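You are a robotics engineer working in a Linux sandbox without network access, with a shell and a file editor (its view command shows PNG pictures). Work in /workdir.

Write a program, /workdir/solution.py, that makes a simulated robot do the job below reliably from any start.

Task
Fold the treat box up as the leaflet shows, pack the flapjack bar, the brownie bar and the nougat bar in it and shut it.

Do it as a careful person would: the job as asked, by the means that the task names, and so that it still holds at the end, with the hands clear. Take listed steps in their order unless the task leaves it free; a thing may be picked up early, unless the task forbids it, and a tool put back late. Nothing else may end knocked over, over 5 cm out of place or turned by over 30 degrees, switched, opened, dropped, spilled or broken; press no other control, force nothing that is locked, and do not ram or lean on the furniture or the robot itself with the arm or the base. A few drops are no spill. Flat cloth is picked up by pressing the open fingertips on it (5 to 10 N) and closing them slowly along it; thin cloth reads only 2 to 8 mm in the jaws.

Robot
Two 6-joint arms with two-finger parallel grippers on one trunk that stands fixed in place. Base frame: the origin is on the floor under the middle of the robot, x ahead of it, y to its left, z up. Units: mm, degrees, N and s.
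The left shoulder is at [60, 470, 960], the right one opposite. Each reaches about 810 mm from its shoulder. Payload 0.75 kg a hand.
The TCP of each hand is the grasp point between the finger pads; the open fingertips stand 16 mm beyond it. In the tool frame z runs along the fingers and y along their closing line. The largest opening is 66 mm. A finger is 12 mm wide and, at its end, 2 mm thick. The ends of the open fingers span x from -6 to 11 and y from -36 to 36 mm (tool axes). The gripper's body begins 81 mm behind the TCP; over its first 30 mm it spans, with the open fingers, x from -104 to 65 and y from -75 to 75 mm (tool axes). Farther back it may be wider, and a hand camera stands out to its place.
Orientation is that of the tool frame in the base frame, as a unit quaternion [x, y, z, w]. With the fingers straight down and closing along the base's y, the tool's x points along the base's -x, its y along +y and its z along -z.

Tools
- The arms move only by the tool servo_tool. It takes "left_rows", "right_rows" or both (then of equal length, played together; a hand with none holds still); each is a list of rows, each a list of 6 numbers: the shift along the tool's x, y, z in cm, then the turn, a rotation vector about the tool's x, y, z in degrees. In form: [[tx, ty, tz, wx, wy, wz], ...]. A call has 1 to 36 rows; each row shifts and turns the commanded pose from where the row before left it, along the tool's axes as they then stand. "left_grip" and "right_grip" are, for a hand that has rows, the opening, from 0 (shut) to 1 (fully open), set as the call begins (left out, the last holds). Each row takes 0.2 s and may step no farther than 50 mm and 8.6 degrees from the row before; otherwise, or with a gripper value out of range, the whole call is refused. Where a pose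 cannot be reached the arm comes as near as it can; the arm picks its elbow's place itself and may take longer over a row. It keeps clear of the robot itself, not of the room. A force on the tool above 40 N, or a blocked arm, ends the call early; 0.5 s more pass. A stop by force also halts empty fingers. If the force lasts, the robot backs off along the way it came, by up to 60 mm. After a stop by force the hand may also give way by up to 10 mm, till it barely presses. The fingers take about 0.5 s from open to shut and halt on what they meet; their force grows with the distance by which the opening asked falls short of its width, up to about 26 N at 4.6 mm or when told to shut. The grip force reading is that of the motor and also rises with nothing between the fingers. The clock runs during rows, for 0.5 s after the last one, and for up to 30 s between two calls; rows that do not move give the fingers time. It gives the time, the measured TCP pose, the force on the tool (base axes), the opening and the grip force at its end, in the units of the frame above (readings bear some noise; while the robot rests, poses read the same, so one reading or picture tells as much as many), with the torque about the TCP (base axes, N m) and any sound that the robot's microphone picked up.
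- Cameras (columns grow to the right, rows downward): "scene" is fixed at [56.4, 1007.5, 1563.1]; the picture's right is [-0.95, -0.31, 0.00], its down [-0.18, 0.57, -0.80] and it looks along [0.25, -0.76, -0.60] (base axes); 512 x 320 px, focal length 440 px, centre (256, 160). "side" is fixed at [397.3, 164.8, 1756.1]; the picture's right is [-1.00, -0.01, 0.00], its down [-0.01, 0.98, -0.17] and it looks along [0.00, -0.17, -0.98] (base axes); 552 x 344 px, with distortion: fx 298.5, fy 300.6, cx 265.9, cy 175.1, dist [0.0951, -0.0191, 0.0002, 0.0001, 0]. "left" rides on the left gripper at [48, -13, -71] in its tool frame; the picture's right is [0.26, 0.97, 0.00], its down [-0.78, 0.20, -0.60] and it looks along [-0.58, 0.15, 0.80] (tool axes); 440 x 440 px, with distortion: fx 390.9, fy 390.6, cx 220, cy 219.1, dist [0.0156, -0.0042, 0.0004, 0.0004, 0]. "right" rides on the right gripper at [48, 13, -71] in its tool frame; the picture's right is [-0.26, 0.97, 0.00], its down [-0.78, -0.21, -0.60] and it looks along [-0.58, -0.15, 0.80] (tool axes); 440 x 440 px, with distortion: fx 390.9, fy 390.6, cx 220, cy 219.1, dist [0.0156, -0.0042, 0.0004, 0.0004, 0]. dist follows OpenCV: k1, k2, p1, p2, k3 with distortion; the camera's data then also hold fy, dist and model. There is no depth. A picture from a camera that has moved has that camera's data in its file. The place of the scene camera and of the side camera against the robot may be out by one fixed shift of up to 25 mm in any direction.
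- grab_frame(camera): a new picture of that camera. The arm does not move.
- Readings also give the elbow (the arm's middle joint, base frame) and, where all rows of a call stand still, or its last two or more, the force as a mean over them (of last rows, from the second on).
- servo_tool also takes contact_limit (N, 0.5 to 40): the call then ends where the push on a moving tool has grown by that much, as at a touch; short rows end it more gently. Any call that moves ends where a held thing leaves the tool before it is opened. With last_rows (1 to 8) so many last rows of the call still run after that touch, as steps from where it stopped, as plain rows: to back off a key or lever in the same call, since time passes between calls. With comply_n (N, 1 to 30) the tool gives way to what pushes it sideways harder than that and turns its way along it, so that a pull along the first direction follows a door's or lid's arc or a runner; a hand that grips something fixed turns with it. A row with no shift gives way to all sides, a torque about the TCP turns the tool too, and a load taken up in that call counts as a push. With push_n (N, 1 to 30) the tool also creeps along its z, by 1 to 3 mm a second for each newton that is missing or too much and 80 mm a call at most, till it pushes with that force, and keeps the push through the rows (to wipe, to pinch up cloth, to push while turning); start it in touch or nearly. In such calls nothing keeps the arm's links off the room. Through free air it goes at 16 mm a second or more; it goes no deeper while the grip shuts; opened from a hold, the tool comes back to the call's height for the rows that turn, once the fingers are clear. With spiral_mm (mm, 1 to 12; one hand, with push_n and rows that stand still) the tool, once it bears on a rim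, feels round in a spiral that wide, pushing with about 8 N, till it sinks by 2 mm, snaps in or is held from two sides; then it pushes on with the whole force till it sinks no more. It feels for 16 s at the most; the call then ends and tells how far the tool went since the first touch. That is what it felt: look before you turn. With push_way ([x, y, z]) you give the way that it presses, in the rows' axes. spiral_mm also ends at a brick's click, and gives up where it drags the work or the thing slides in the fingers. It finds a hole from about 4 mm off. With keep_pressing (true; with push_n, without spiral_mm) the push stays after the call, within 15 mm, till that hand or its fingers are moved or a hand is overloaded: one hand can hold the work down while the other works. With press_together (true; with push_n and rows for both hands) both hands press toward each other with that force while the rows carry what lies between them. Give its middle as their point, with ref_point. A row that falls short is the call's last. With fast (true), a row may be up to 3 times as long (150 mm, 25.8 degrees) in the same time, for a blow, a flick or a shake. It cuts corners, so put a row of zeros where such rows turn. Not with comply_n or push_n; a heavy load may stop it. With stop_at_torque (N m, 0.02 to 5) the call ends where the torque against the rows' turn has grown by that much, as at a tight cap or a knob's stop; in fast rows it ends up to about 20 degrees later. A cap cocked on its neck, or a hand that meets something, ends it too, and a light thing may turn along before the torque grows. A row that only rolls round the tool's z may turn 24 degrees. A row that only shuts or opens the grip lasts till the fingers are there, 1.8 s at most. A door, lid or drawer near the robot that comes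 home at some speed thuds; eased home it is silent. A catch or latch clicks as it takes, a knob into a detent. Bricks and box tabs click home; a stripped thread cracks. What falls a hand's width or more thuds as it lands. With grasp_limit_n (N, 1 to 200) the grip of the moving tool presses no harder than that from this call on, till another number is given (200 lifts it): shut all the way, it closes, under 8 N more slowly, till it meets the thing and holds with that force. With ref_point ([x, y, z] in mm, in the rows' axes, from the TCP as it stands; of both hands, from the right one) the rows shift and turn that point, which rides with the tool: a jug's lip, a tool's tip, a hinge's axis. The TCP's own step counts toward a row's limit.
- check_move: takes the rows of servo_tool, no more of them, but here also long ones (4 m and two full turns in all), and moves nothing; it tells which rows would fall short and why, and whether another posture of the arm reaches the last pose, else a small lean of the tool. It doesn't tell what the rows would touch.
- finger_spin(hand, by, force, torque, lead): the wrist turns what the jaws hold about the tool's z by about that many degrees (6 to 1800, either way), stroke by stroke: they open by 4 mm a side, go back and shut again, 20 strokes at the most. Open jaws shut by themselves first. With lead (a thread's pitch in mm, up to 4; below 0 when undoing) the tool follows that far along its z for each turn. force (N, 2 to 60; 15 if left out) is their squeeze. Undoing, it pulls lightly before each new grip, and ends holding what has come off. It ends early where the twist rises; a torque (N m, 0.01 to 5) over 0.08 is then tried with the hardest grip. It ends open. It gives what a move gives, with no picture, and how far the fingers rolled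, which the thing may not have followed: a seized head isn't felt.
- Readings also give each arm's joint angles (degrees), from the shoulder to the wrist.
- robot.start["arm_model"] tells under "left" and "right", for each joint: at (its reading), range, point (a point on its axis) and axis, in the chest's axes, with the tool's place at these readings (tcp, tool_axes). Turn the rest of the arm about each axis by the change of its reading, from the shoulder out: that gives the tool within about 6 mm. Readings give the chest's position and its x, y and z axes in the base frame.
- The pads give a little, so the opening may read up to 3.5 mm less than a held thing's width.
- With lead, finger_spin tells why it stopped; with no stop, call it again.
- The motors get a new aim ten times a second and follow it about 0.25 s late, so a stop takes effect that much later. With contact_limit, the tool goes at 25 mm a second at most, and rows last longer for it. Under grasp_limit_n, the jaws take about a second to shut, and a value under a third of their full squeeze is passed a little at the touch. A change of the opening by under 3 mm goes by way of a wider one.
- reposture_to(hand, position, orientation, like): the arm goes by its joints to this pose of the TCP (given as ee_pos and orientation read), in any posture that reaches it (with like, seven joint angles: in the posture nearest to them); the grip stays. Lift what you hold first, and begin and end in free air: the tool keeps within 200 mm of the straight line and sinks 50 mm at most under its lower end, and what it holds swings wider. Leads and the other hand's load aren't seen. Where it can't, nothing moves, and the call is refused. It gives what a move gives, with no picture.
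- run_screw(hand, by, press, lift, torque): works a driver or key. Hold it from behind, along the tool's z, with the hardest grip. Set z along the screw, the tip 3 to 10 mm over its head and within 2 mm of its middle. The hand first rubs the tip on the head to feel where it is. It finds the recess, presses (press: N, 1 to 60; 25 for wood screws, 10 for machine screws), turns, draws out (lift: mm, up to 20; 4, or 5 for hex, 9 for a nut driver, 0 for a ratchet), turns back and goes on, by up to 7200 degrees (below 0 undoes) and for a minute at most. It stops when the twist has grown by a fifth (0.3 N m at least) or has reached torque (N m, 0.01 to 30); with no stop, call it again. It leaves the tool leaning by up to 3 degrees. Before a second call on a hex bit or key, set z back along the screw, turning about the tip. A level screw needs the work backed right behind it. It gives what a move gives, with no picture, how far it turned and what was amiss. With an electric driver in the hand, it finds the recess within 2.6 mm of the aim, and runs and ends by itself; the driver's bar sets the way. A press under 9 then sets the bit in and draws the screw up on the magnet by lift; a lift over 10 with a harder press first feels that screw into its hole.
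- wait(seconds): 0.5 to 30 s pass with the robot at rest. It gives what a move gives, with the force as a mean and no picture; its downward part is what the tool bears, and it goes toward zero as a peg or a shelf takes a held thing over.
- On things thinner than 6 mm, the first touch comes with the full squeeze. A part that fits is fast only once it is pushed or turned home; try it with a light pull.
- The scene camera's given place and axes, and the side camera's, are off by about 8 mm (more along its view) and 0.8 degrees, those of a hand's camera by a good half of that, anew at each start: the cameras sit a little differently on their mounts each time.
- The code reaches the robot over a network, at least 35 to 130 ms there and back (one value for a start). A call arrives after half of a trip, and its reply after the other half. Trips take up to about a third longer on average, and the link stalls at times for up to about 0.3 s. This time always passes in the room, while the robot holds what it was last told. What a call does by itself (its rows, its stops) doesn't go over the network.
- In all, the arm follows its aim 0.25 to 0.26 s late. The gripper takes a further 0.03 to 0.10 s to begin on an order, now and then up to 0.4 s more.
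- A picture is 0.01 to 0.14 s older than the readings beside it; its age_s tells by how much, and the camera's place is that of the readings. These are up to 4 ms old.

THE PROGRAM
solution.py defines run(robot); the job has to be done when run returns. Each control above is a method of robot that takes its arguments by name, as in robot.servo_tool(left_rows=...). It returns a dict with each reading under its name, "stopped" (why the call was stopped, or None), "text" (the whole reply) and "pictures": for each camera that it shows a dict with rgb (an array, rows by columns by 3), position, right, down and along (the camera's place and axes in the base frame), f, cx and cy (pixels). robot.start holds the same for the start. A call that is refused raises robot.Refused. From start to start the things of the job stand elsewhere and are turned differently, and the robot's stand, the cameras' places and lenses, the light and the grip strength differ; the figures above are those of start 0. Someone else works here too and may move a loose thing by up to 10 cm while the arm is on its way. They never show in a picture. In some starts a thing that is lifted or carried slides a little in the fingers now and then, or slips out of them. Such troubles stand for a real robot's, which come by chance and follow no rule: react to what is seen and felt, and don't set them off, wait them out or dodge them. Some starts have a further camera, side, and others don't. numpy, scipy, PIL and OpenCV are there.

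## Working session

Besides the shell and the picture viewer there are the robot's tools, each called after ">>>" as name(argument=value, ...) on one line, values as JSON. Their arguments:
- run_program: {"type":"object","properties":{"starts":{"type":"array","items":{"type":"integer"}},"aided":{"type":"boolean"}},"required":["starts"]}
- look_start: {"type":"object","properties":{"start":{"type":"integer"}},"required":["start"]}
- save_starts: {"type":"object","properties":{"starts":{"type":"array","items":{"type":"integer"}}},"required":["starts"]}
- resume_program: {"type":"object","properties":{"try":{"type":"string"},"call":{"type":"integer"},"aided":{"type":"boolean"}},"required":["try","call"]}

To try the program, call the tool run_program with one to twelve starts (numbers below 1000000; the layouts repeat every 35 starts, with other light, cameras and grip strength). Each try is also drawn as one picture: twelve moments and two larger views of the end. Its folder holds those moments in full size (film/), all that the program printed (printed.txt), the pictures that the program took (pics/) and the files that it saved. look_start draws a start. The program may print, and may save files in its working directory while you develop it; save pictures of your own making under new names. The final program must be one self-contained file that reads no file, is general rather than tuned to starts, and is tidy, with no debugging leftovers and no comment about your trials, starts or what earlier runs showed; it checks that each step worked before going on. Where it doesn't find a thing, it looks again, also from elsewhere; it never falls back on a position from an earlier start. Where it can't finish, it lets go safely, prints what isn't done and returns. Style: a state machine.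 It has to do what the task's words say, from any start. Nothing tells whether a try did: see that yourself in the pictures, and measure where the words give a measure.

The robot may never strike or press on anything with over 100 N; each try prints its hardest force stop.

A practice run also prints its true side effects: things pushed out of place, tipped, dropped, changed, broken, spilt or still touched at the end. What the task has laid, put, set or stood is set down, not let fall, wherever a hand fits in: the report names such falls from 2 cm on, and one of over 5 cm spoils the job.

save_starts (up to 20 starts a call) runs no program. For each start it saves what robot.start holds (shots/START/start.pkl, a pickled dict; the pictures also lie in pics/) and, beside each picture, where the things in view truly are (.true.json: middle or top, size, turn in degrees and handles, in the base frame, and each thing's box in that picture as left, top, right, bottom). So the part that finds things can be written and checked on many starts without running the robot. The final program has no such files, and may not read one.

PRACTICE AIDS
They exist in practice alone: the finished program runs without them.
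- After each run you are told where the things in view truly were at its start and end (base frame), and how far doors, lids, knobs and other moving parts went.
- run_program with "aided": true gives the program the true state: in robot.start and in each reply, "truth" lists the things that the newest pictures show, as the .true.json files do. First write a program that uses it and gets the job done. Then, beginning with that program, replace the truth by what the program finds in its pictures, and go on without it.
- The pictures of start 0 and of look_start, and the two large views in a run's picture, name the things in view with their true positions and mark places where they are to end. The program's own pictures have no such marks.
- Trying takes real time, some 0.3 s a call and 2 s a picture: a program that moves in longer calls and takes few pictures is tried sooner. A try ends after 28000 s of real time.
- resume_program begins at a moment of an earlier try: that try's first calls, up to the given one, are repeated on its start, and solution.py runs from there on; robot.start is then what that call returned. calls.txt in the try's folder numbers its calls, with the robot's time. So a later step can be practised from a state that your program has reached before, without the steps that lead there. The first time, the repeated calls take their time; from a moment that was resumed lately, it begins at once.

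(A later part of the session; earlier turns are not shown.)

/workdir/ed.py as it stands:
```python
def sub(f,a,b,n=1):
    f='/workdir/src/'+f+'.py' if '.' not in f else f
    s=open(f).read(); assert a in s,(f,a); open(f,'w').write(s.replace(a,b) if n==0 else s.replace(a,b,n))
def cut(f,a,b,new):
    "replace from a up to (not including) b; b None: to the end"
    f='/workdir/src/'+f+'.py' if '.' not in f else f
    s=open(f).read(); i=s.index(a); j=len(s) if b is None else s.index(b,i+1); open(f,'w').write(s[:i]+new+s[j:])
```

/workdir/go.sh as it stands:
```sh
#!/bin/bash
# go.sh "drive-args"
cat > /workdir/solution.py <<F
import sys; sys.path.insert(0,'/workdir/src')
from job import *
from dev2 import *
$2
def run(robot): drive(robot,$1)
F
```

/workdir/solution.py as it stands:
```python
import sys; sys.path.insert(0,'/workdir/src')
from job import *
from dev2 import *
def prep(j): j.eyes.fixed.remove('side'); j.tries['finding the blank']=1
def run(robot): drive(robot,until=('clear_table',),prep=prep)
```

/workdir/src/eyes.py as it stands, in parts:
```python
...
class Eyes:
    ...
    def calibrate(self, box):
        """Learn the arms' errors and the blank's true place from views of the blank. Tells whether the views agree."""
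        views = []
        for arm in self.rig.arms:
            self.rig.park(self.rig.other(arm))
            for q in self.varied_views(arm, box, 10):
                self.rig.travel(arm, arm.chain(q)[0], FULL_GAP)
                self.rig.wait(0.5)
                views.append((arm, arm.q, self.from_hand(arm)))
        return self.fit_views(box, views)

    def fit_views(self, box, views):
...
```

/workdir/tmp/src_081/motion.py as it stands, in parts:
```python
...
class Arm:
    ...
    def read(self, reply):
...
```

```bash
cd /workdir && for d in runs/083_*; do echo $d; grep -v '^##' $d/out.txt | grep -v misses | sed 's/array//g; s/  */ /g' | cut -c1-230; done; grep misses runs/083_start91/out.txt
```

```text
runs/083_start101
3 blank [395.6 104.4 -12.2] 0.91 [400, 112] -12 
10 by hand (([386.7, 100. , -14.4]), ([388.9, 124.4, -13.3])) [0.8, 0.8] [400, 112] -12 
12 scene (241, np.float64(0.08527921784526124)) [400, 112] -12 
12 leaflet [578.3 88.3 -9.8] 0.41 [400, 112] -12 
19 leaflet by hand [575. 90. -5.3] 0.42 [400, 112] -12 
88 scene (249, np.float64(0.08686096890014051)) [400, 112] -12 
92 BAR f located [ 286 -171 -90] err [-0.4 0.7 0.8] z 750 tilt 0 0.93 [400, 112] -12 
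95 BAR n located [ 544 -222 -32] err [ 1.2 -1.3 -0.7] z 749 tilt 0 0.68 [400, 112] -12 
98 BAR b located [ 413 -168 67] err [-0.7 0.5 1.3] z 750 tilt 0 0.98 [400, 112] -12 
98 leaflet [580. 81.7 -4.4] 0.41 [400, 112] -12 
104 leaflet by hand [580. 81.7 -4.4] 0.44 [400, 112] -12 
corner [ 196. -314.] [([196., -84.]), ([196., 226.]), ([ 196., -314.])] place [402. 69. 0.] clutter 108 leaflet [655.8 75.8 871.6] [677.0, 71.0, 873.0] -93.0 box [395.8 112.5 -11.9]
runs/083_start108
3 blank [355.6 351.1 197.8] 0.45 [417, 235] 18 
10 by hand (([442.2, 253.3, 15.6]), ([393.3, 235.6, 21.1])) [0.54, 0.75] [417, 235] 18 
12 scene (175, np.float64(0.16747369719857566)) [417, 235] 18 
12 leaflet [616.7 73.3 8. ] 0.10 [417, 235] 18 
19 leaflet by hand [641.7 151.7 0.9] 0.25 [417, 235] 18 
86 scene (168, np.float64(0.17792437858147736)) [417, 235] 18 
90 BAR f located [402 -26 12] err [-3.3 0.9 -0.8] z 750 tilt 0 0.82 [417, 235] 18 
91 BAR n located [ 600 -113 52] err [5. 0.2 3.2] z 749 tilt 0 0.81 [417, 235] 18 
92 BAR b located [584 -2 30] err [10. 6.4 9.7] z 750 tilt 0 0.61 [417, 235] 18 
92 leaflet [528.3 108.3 -44.4] 0.11 [417, 235] 18 
98 leaflet by hand [668.3 155. 2.7] 0.27 [417, 235] 18 
corner [ 256. -224.] [([246., 316.]), ([256., 326.]), ([ 256., -224.])] place [402. 69. 0.] clutter 58 leaflet [744.3 158.5 871.6] [761.0, 169.0, 873.0] -87.0 box [422.5 230.3 18.4]
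runs/083_start75
3 blank [248.9 226.7 236.7] 0.45 [397, 81] 25 
10 by hand (([368.9, 64.4, 26.7]), ([402.2, 84.4, 24.4])) [0.83, 0.93] [397, 81] 25 
12 scene (157, np.float64(0.12549725859887845)) [397, 81] 25 
12 leaflet [653.3 46.7 4.4] 0.48 [397, 81] 25 
19 leaflet by hand [645. 58.3 3.6] 0.40 [397, 81] 25 
85 scene (157, np.float64(0.1321962730383951)) [397, 81] 25 
86 BAR f located [ 320 -255 75] err [ 0.1 -6.3 8.3] z 750 tilt 0 0.64 [397, 81] 25 
87 BAR n located [ 555 -182 -37] err [ 6.3 -6.8 0.8] z 749 tilt 0 0.68 [397, 81] 25 
88 BAR b located [ 428 -326 2] err [ 1.3 -5.9 -3.2] z 750 tilt 0 0.54 [397, 81] 25 
88 leaflet [665. 53.3 3.6] 0.46 [397, 81] 25 
95 leaflet by hand [658.3 56.7 3.6] 0.41 [397, 81] 25 
corner [ 246. -364.] [([256., 136.]), ([246., 256.]), ([ 246., -364.])] place [402. 59. 0.] clutter 126 leaflet [734.2 61.4 871.6] [757.0, 63.0, 873.0] -86.0 box [400. 81.2 25.3]
runs/083_start79
3 blank [402.2 24.4 31.1] 0.70 [406, 39] 31 
10 by hand (([411.1, 53.3, 32.2]), ([422.2, 26.7, 31.1])) [0.79, 0.87] [406, 39] 31 
12 scene (148, np.float64(0.12236917219087678)) [406, 39] 31 
12 leaflet [663.3 58.3 -3.6] 0.53 [406, 39] 31 
19 leaflet by hand [658.3 60. -4.4] 0.42 [406, 39] 31 
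86 scene (151, np.float64(0.11548778548906696)) [406, 39] 31 
90 BAR f located [ 317 -277 65] err [1.3 0.9 1.2] z 750 tilt 0 0.92 [406, 39] 31 
97 BAR n located [ 660 -262 -70] err [ 2.4 -1.1 0.2] z 749 tilt 0 0.58 [406, 39] 31 
102 BAR b located [ 457 -240 -15] err [ 0.1 -0.7 -0.8] z 750 tilt 0 0.97 [406, 39] 31 
102 leaflet [648.3 55. -4.4] 0.53 [406, 39] 31 
108 leaflet by hand [650. 50. -3.6] 0.46 [406, 39] 31 
corner [ 246. -374.] [([ 246., -114.]), ([246., 196.]), ([ 246., -374.])] place [402. 59. 0.] clutter 110 leaflet [725.9 45.3 871.6] [746.0, 41.0, 873.0] -93.0 box [406.5 37.7 30.9]
runs/083_start82
3 blank [466.7 291.1 -13.3] 0.90 [475, 251] -14 
10 by hand (([431.1, 220. , -14.4]), ([482.2, 262.2, -10. ])) [0.59, 0.57] [475, 251] -14 
12 scene (302, np.float64(0.0762979965682487)) [475, 251] -14 
12 leaflet [651.7 225. 5.3] 0.80 [475, 251] -14 
70 UNEXPECTED [ 0.1 0.5 0.9 0.1 -0.7 0.3] [ 77.7 56.1 44.4 -35.5 47.9 144.6] e [ -2.3 -1.2 -11.9] g 66.0/0 F [ 3 11 -1] [475, 251] -14 
74 UNEXPECTED [-0.1 -1. -0.2 -0.4 0.4 0.7] [ 64.9 43. 56.7 -7.2 34.7 145.2] e [ 1.7 -0.4 13.7] g 66.0/0 F [ 6 12 -1] [475, 251] -14 
80 scene (301, np.float64(0.0739050654196955)) [475, 251] -14 
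81 BAR f located [ 353 -122 -22] err [ 0.9 -0.8 -2.4] z 750 tilt 0 0.85 [475, 251] -14 
82 BAR n located [495 -95 25] err [ 1.1 -1.9 -1.9] z 749 tilt 0 0.9 [475, 251] -14 
83 BAR b located [557 15 27] err [-1.9 -1.7 2.6] z 750 tilt 0 0.85 [475, 251] -14 
83 leaflet [666.7 233.3 3.6] 0.80 [475, 251] -14 
corner [ 246. -164.] [([ 246., -164.]), ([236., 206.]), ([ 246., -164.])] place [392. 92.3 0. ] clutter 41 leaflet [742.5 238. 871.6] [765.0, 237.0, 873.0] -88.0 box [472.3 254.7 -14.1]
runs/083_start88
3 blank [395.6 120. 6.7] 0.82 [386, 141] 7 
10 by hand (([382.2, 166.7, 2.2]), ([388.9, 162.2, 12.2])) [0.63, 0.75] [386, 141] 7 
12 scene (235, np.float64(0.07717788514727952)) [386, 141] 7 
12 leaflet [726.7 -20. 33.8] 0.13 [386, 141] 7 
19 leaflet by hand [658.3 176.7 -0. ] 0.28 [386, 141] 7 
86 scene (235, np.float64(0.07397297103986401)) [386, 141] 7 
90 BAR f located [ 337 -177 -80] err [-2.4 -1.8 0.3] z 750 tilt 0 0.96 [386, 141] 7 
91 BAR n located [ 553 -157 -82] err [1. 1.4 4.8] z 749 tilt 0 0.68 [386, 141] 7 
92 BAR b located [ 422 -139 97] err [1.8 0.5 9.8] z 750 tilt 0 0.69 [386, 141] 7 
92 leaflet [716.7 -40. 34.7] 0.14 [386, 141] 7 
99 leaflet by hand [676.7 158.3 -0.9] 0.28 [386, 141] 7 
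corner [ 246. -274.] [([ 246., -234.]), ([246., 266.]), ([ 246., -274.])] place [402. 69. 0.] clutter 73 leaflet [752.7 157.2 871.6] [775.0, 173.0, 873.0] -92.0 box [386.5 136.9 6.8]
runs/083_start91
3 blank [484.4 40. 6.7] 0.90 [473, 37] 6 
10 by hand (([486.7, 28.9, 8.9]), ([504.4, -42.2, 6.7])) [0.81, 0.61] [473, 37] 6 
12 scene (286, np.float64(0.10238314770768711)) [473, 37] 6 
12 leaflet [660. 151.7 8.9] 0.46 [473, 37] 6 
19 leaflet by hand [666.7 140. -0. ] 0.31 [473, 37] 6 
83 TROUBLE the views of the blank disagree [473, 37] 6 
88 blank [497.8 -8.9 7.8] 0.90 [473, 37] 6 
89 scene (286, np.float64(0.10386330466621277)) [473, 37] 6 
89 leaflet [656.7 166.7 5.3] 0.45 [473, 37] 6 
94 leaflet by hand [655. 150. 3.6] 0.38 [473, 37] 6 
161 scene (286, np.float64(0.09890395971786224)) [473, 37] 6 
162 BAR f located [317 -91 -77] err [-1.2 2.2 1. ] z 750 tilt 0 0.77 [473, 37] 6 
163 BAR n located [ 622 -133 45] err [ 7. -8.7 8.5] z 751 tilt 6 0.5 [473, 37] 6 
164 BAR b located [ 482 -133 -55] err [ 2. -13.5 -10.5] z 753 tilt 0 0.62 [473, 37] 6 
164 leaflet [641.7 151.7 3.6] 0.45 [473, 37] 6 
169 leaflet by hand [648.3 148.3 1.8] 0.38 [473, 37] 6 
corner [ 246. -264.] [([ 246., -264.]), ([246., 196.]), ([ 246., -264.])] place [402. 69. 0.] clutter 68 leaflet [724.3 150.7 871.6] [742.0, 147.0, 873.0] -91.0 box [475.5 45.1 6.8]
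runs/083_start92
3 blank [417.8 -20. 25.6] 0.65 [399, 7] 28 
10 by hand (([380. , -2.2, 26.7]), ([386.7, -13.3, 26.7])) [0.78, 0.88] [399, 7] 28 
12 scene (143, np.float64(0.08134694608637065)) [399, 7] 28 
12 leaflet [636.7 10. 6.2] 0.80 [399, 7] 28 
79 scene (143, np.float64(0.07360417588223878)) [399, 7] 28 
80 BAR f located [ 333 -264 -87] err [-0.2 -4.3 -1.9] z 750 tilt 0 0.62 [399, 7] 28 
81 BAR n located [ 628 -297 55] err [ 0.2 -1.5 -3.4] z 749 tilt 0 0.79 [399, 7] 28 
82 BAR b located [ 428 -257 -52] err [ 1.4 -1.2 -5.9] z 750 tilt 0 0.7 [399, 7] 28 
82 leaflet [653.3 35. 8. ] 0.80 [399, 7] 28 
corner [ 246. -364.] [([246., 46.]), ([246., 176.]), ([ 246., -364.])] place [402. 59. 0.] clutter 123 leaflet [728.6 45.6 871.6] [745.0, 35.0, 873.0] -84.0 box [400.2 10.3 28.4]
runs/083_start93
3 blank [388.9 -60. 12.2] 0.89 [376, -62] 12 
10 by hand (([395.6, -86.7, 14.4]), ([362.2, -55.6, 12.2])) [0.69, 0.82] [376, -62] 12 
12 scene (273, np.float64(0.10169165937237734)) [376, -62] 12 
12 leaflet [606.7 131.7 32. ] 0.37 [376, -62] 12 
19 leaflet by hand [598.3 50. 2.7] 0.35 [376, -62] 12 
87 scene (274, np.float64(0.09607811304705383)) [376, -62] 12 
88 BAR f located [ 304 -240 55] err [-0.4 2.7 -0.4] z 753 tilt 3 0.56 [376, -62] 12 
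89 BAR n located [ 622 -271 90] err [ -5.8 -10.4 21.6] z 749 tilt 0 0.52 [376, -62] 12 
90 BAR b located [ 462 -242 -75] err [ 1.4 -7.5 -0.4] z 753 tilt 0 0.75 [376, -62] 12 
90 leaflet [613.3 125. 29.3] 0.36 [376, -62] 12 
97 leaflet by hand [606.7 53.3 4.4] 0.40 [376, -62] 12 
corner [ 196. -374.] [([ 196., -364.]), ([186., 166.]), ([ 196., -374.])] place [402. 59. 0.] clutter 128 leaflet [682.4 59.2 871.6] [701.0, 57.0, 873.0] -84.0 box [375.1 -60.9 12.1]
runs/083_start96
3 blank [395.6 26.7 22.2] 0.54 [389, 29] 23 
10 by hand (([393.3, 31.1, 26.7]), ([357.8, 37.8, 20. ])) [0.81, 0.8] [389, 29] 23 
12 scene (132, np.float64(0.11432851364695208)) [389, 29] 23 
12 leaflet [646.7 46.7 5.3] 0.81 [389, 29] 23 
78 scene (130, np.float64(0.12172249989122495)) [389, 29] 23 
79 BAR f located [ 500 -271 12] err [-0.7 -1.5 12.8] z 750 tilt 0 0.57 [389, 29] 23 
80 BAR n located [ 522 -180 5] err [ 0.1 -5.3 -6.7] z 749 tilt 0 0.61 [389, 29] 23 
81 BAR b located [ 657 -268 -20] err [ 1. -3.6 0.3] z 750 tilt 0 0.56 [389, 29] 23 
81 leaflet [663.3 35. 4.4] 0.81 [389, 29] 23 
corner [ 246. -324.] [([266., 56.]), ([246., 186.]), ([ 246., -324.])] place [402. 69. 0.] clutter 92 leaflet [739.1 40.9 871.6] [752.0, 60.0, 873.0] -84.0 box [391.9 27. 22.7]
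83 misses [ 1.5  2.2  3.4  2.2  2.1  2.9  4.   1.3  2.   1.2  8.6  4.6  3.4 29.5  2.2 17.5 10.4  6.9  7.2  9.9  1.   0.6  0.6  0.6  0.6  1.2  1.3  1.4  1.3  1.4] [473, 37] 6 
157 misses [1.1 1.2 2.3 1.1 4.  2.  4.3 1.4 1.3 2.1 8.1 6.9 2.5 2.3 3.4 3.2 7.2 4.1 3.7 5.2 0.6 0.6 0.6 0.5 0.6 1.  1.  1.1 1.  1.1] [473, 37] 6 
```

```bash
cd /workdir && PYTHONPATH=. python3 - <<'E'
from ed import *
sub('eyes',"        return self.fit_views(box, views)\n","        return any(self.fit_views(box, views) for _ in range(2))\n")
E
python3 - <<'E'
import glob,re
n=0
for f in sorted(glob.glob('/workdir/runs/0[5-7]*/out.txt')):
    L=open(f).read().split('\n'); st=None
    for i,l in enumerate(L):
        m=re.match(r'## \d+ (\w+)',l)
        if m: st=m.group(1)
        if st in('pack_bars','clear_table'):
            n+=' gripped' in l
            if '!!' in l or 'unseen' in l: print(f[14:-8],st,l[:200])
print(n)
E
./go.sh "prep=prep" "def prep(j): j.eyes.fixed.remove('side')"; cat sum.py
```

```text
065_start18 clear_table    !! 126 ['left hand out of reach, approached as far as the arm can: row 2 (row 2: the arm is stretched; short by 12.0 mm and 3.0 degrees)']
065_start18 clear_table    !! 127 ['left hand out of reach, approached as far as the arm can: row 1 (row 1: the arm is stretched; short by 39.0 mm and 4.0 degrees)']
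065_start18 clear_table    !! 133 ['left hand out of reach, approached as far as the arm can: row 2 (row 2: the arm is stretched; short by 12.0 mm and 1.0 degrees)']
065_start18 clear_table    !! 134 ['left hand out of reach, approached as far as the arm can: row 3 (row 3: the arm is stretched; short by 12.0 mm and 1.0 degrees)']
065_start18 clear_table    !! 139 ['left hand out of reach, approached as far as the arm can: row 1 (row 1: the arm is stretched; short by 42.0 mm and 6.0 degrees)']
065_start18 clear_table    !! 140 ['left hand out of reach, approached as far as the arm can: row 12 (row 12: the arm is stretched; short by 4.0 mm and 4.0 degrees)']
065_start18 clear_table    !! 141 ['left hand out of reach, approached as far as the arm can: row 7 (row 7: joint 6 at its end (1 is at the shoulder); short by 8.0 mm and 3.0 degrees)']
065_start18 clear_table    !! 144 ['left hand out of reach, approached as far as the arm can: row 2 (row 2: joint 6 at its end (1 is at the shoulder); short by 19.0 mm and 5.0 degrees)']
065_start18 clear_table    !! 145 ['left hand out of reach, approached as far as the arm can: row 1 (row 1: joint 6 at its end (1 is at the shoulder); short by 4.0 mm and 4.0 degrees)']
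065_start18 clear_table    !! 146 ['left hand out of reach, approached as far as the arm can: row 8 (row 8: joint 5 at its end (1 is at the shoulder); short by 6.0 mm and 1.0 degrees)']
065_start18 clear_table    !! 153 ['left hand out of reach, approached as far as the arm can: row 3 (row 3: joint 5 at its end (1 is at the shoulder); short by 13.0 mm and 0.0 degrees)']
065_start18 clear_table    !! 157 ['left hand out of reach, approached as far as the arm can: row 1 (row 1: joint 5 at its end (1 is at the shoulder); short by 20.0 mm and 0.0 degrees)']
065_start9 pack_bars    !! 684 ['stopped in row 2 (right hand): the held thing left the tool; the commanded pose is now the measured one']
066_start28 pack_bars 794 BAR f unseen [343  42 -89] err [-1.2 28.  -0.4] z 753 tilt 0 [0.57, 0.47, 0.02] [390, 29] 1 
066_start28 pack_bars 809 BAR f unseen [348 -48   1] err [  4.1 -63.1  89.9] z 753 tilt 0 0.44 [390, 29] 1 
066_start28 pack_bars 824 BAR f unseen [343  -1  90] err [ -0.7 -15.7  -0.4] z 753 tilt 0 [0.46, 0.17, -0.04] [390, 29] 1 
066_start28 pack_bars 839 BAR f unseen [343  -1  90] err [ -0.8 -15.6  -0.4] z 753 tilt 0 [0.45, 0.15, -0.04] [390, 29] 1 
066_start28 pack_bars 854 BAR f unseen [342  -1 -88] err [ -2.1 -15.7  -0.2] z 753 tilt 0 [0.45, 0.16, -0.04] [390, 29] 1 
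066_start28 pack_bars 869 BAR f unseen [348 -48   1] err [  3.9 -63.3 -89.8] z 753 tilt 0 0.45 [390, 29] 1 
066_start28 pack_bars 884 BAR f unseen [348 -48   1] err [  4.1 -63.4  89.9] z 753 tilt 0 0.45 [390, 29] 1 
066_start28 pack_bars 899 BAR f unseen [348 -48   1] err [  4.2 -63.1  89.9] z 753 tilt 0 0.44 [390, 29] 1 
066_start29 clear_table    !! 91 ['stopped in row 3 (right hand): the held thing left the tool; the commanded pose is now the measured one']
066_start3 clear_table    !! 134 ['stopped in row 6 (left hand): the force on the tool passed its limit at 40 N (the readings are from after the stop); the commanded pose is now the measured one']
066_start3 pack_bars 817 BAR f unseen [344  64 -88] err [-2.3 42.6  0.2] z 753 tilt 0 [0.57, 0.45, -0.08] [398, 19] 0 
068_start35 pack_bars    !! 1019 ['stopped in row 8 (right hand): the held thing left the tool; the commanded pose is now the measured one']
068_start40 clear_table    !! 87 ['left hand out of reach, approached as far as the arm can: row 2 (row 2: the arm is stretched; short by 11.0 mm and 3.0 degrees)']
068_start40 clear_table    !! 88 ['left hand out of reach, approached as far as the arm can: row 5 (row 5: the arm is stretched; short by 12.0 mm and 1.0 degrees)']
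068_start40 clear_table    !! 94 ['left hand out of reach, approached as far as the arm can: row 4 (row 4: the arm is stretched; short by 4.0 mm and 1.0 degrees)']
068_start40 clear_table    !! 95 ['left hand out of reach, approached as far as the arm can: row 2 (row 2: the arm is stretched; short by 7.0 mm and 0.0 degrees)']
068_start40 clear_table    !! 96 ['right hand out of reach, approached as far as the arm can: row 4 (row 4: the arm would meet the other arm; short by 26.0 mm and 1.0 degrees)']
068_start40 clear_table    !! 97 ['right hand out of reach, approached as far as the arm can: row 1 (row 1: the arm would meet the other arm; short by 20.0 mm and 0.0 degrees)']
068_start40 clear_table    !! 98 ['right hand out of reach, approached as far as the arm can: row 1 (row 1: the arm would meet the other arm; short by 32.0 mm and 7.0 degrees)']
068_start40 clear_table    !! 100 ['left hand out of reach, approached as far as the arm can: row 1 (row 1: the arm is stretched; short by 12.0 mm and 0.0 degrees)']
068_start40 clear_table    !! 101 ['left hand out of reach, approached as far as the arm can: row 1 (row 1: the arm is stretched; short by 12.0 mm and 0.0 degrees)']
068_start40 clear_table    !! 102 ['left hand out of reach, approached as far as the arm can: row 2 (row 2: the arm is stretched; short by 4.0 mm and 4.0 degrees)']
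068_start40 clear_table    !! 103 ['left hand out of reach, approached as far as the arm can: row 4 (row 4: the arm is stretched; short by 10.0 mm and 6.0 degrees)']
068_start40 clear_table    !! 106 ['left hand out of reach, approached as far as the arm can: row 6 (row 6: joint 3, 6 at its end (1 is at the shoulder); short by 7.0 mm and 8.0 degrees)']
068_start40 clear_table    !! 107 ['left hand out of reach, approached as far as the arm can: row 1 (row 1: joint 6 at its end (1 is at the shoulder); short by 3.0 mm and 4.0 degrees)']
068_start40 clear_table    !! 108 ['left hand out of reach, approached as far as the arm can: row 1 (row 1: the arm is stretched; short by 23.0 mm and 3.0 degrees)']
068_start40 clear_table    !! 111 ['right hand out of reach, approached as far as the arm can: row 8 (row 8: the arm is stretched; short by 9.0 mm and 2.0 degrees)']
068_start40 clear_table    !! 112 ['right hand out of reach, approached as far as the arm can: row 6 (row 6: the arm is stretched; short by 50.0 mm and 4.0 degrees)']
068_start40 clear_table    !! 115 ['left hand out of reach, approached as far as the arm can: row 9 (row 9: the arm is stretched; short by 8.0 mm and 2.0 degrees)']
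068_start40 clear_table    !! 116 ['left hand out of reach, approached as far as the arm can: row 1 (row 1: the arm is stretched; short by 3.0 mm and 0.0 degrees)']
068_start40 clear_table    !! 119 ['right hand out of reach, approached as far as the arm can: row 9 (row 9: the arm is stretched; short by 44.0 mm and 5.0 degrees)']
068_start40 clear_table    !! 120 ['right hand out of reach, approached as far as the arm can: row 2 (row 2: the arm is stretched; short by 9.0 mm and 1.0 degrees)']
068_start40 clear_table    !! 121 ['left hand out of reach, approached as far as the arm can: row 1 (row 1: the arm is stretched; short by 19.0 mm and 0.0 degrees)']
068_start40 clear_table    !! 122 ['left hand out of reach, approached as far as the arm can: row 1 (row 1: the arm is stretched; short by 34.0 mm and 5.0 degrees)']
068_start40 clear_table    !! 123 ['left hand out of reach, approached as far as the arm can: row 10 (row 10: the arm is stretched; short by 3.0 mm and 2.0 degrees)']
068_start40 clear_table    !! 124 ['left hand out of reach, approached as far as the arm can: row 3 (row 3: the arm would meet the other arm; short by 8.0 mm and 3.0 degrees)', 'the left wrist leant on something, up to 7 N',
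068_start45 pack_bars    !! 917 ['stopped in row 3 (right hand): the held thing left the tool; the commanded pose is now the measured one']
068_start46 clear_table    !! 118 ['stopped in row 8 (left hand): the force on the tool passed its limit at 40 N (the readings are from after the stop); the commanded pose is now the measured one']
068_start63 pack_bars    !! 789 ['stopped in row 6 (right hand): the held thing left the tool; the commanded pose is now the measured one']
068_start67 clear_table    !! 118 ['stopped in row 8 (right hand): the held thing left the tool; the commanded pose is now the measured one']
222
import sys,glob,re,itertools,os,time
for d in sorted(glob.glob('runs/%s*'%sys.argv[1])):
    L=open(d+'/out.txt').read().split('\n'); st=[l.split() for l in L if l.startswith('##')]
    o=' '.join('%s@%s*%d'%(k.replace('fold_','')[:6],g[0][1],len(g)) for k,g in ((k,list(g)) for k,g in itertools.groupby(st[:-1],lambda s:s[2])))
    print(d[5:],time.strftime('%H:%M',time.gmtime(min(map(os.path.getmtime,glob.glob(d+'/job*.pkl'))))),o,*st[-1][1:],'stops',sum('force on' in l or 'blocked' in l for l in L),'looks<.78:',sum('LOOK' in l and float(l.split()[-1])<.78 for l in L))
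    for k,g in itertools.groupby([l for l in L if re.search('TROUBLE|GIVEUP|Error',l)],lambda l:l.split(' [')[0].split(' ',1)[1]):
        g=list(g); print('    ',g[0].split()[0],k[:100],'x%d'%len(g))
```

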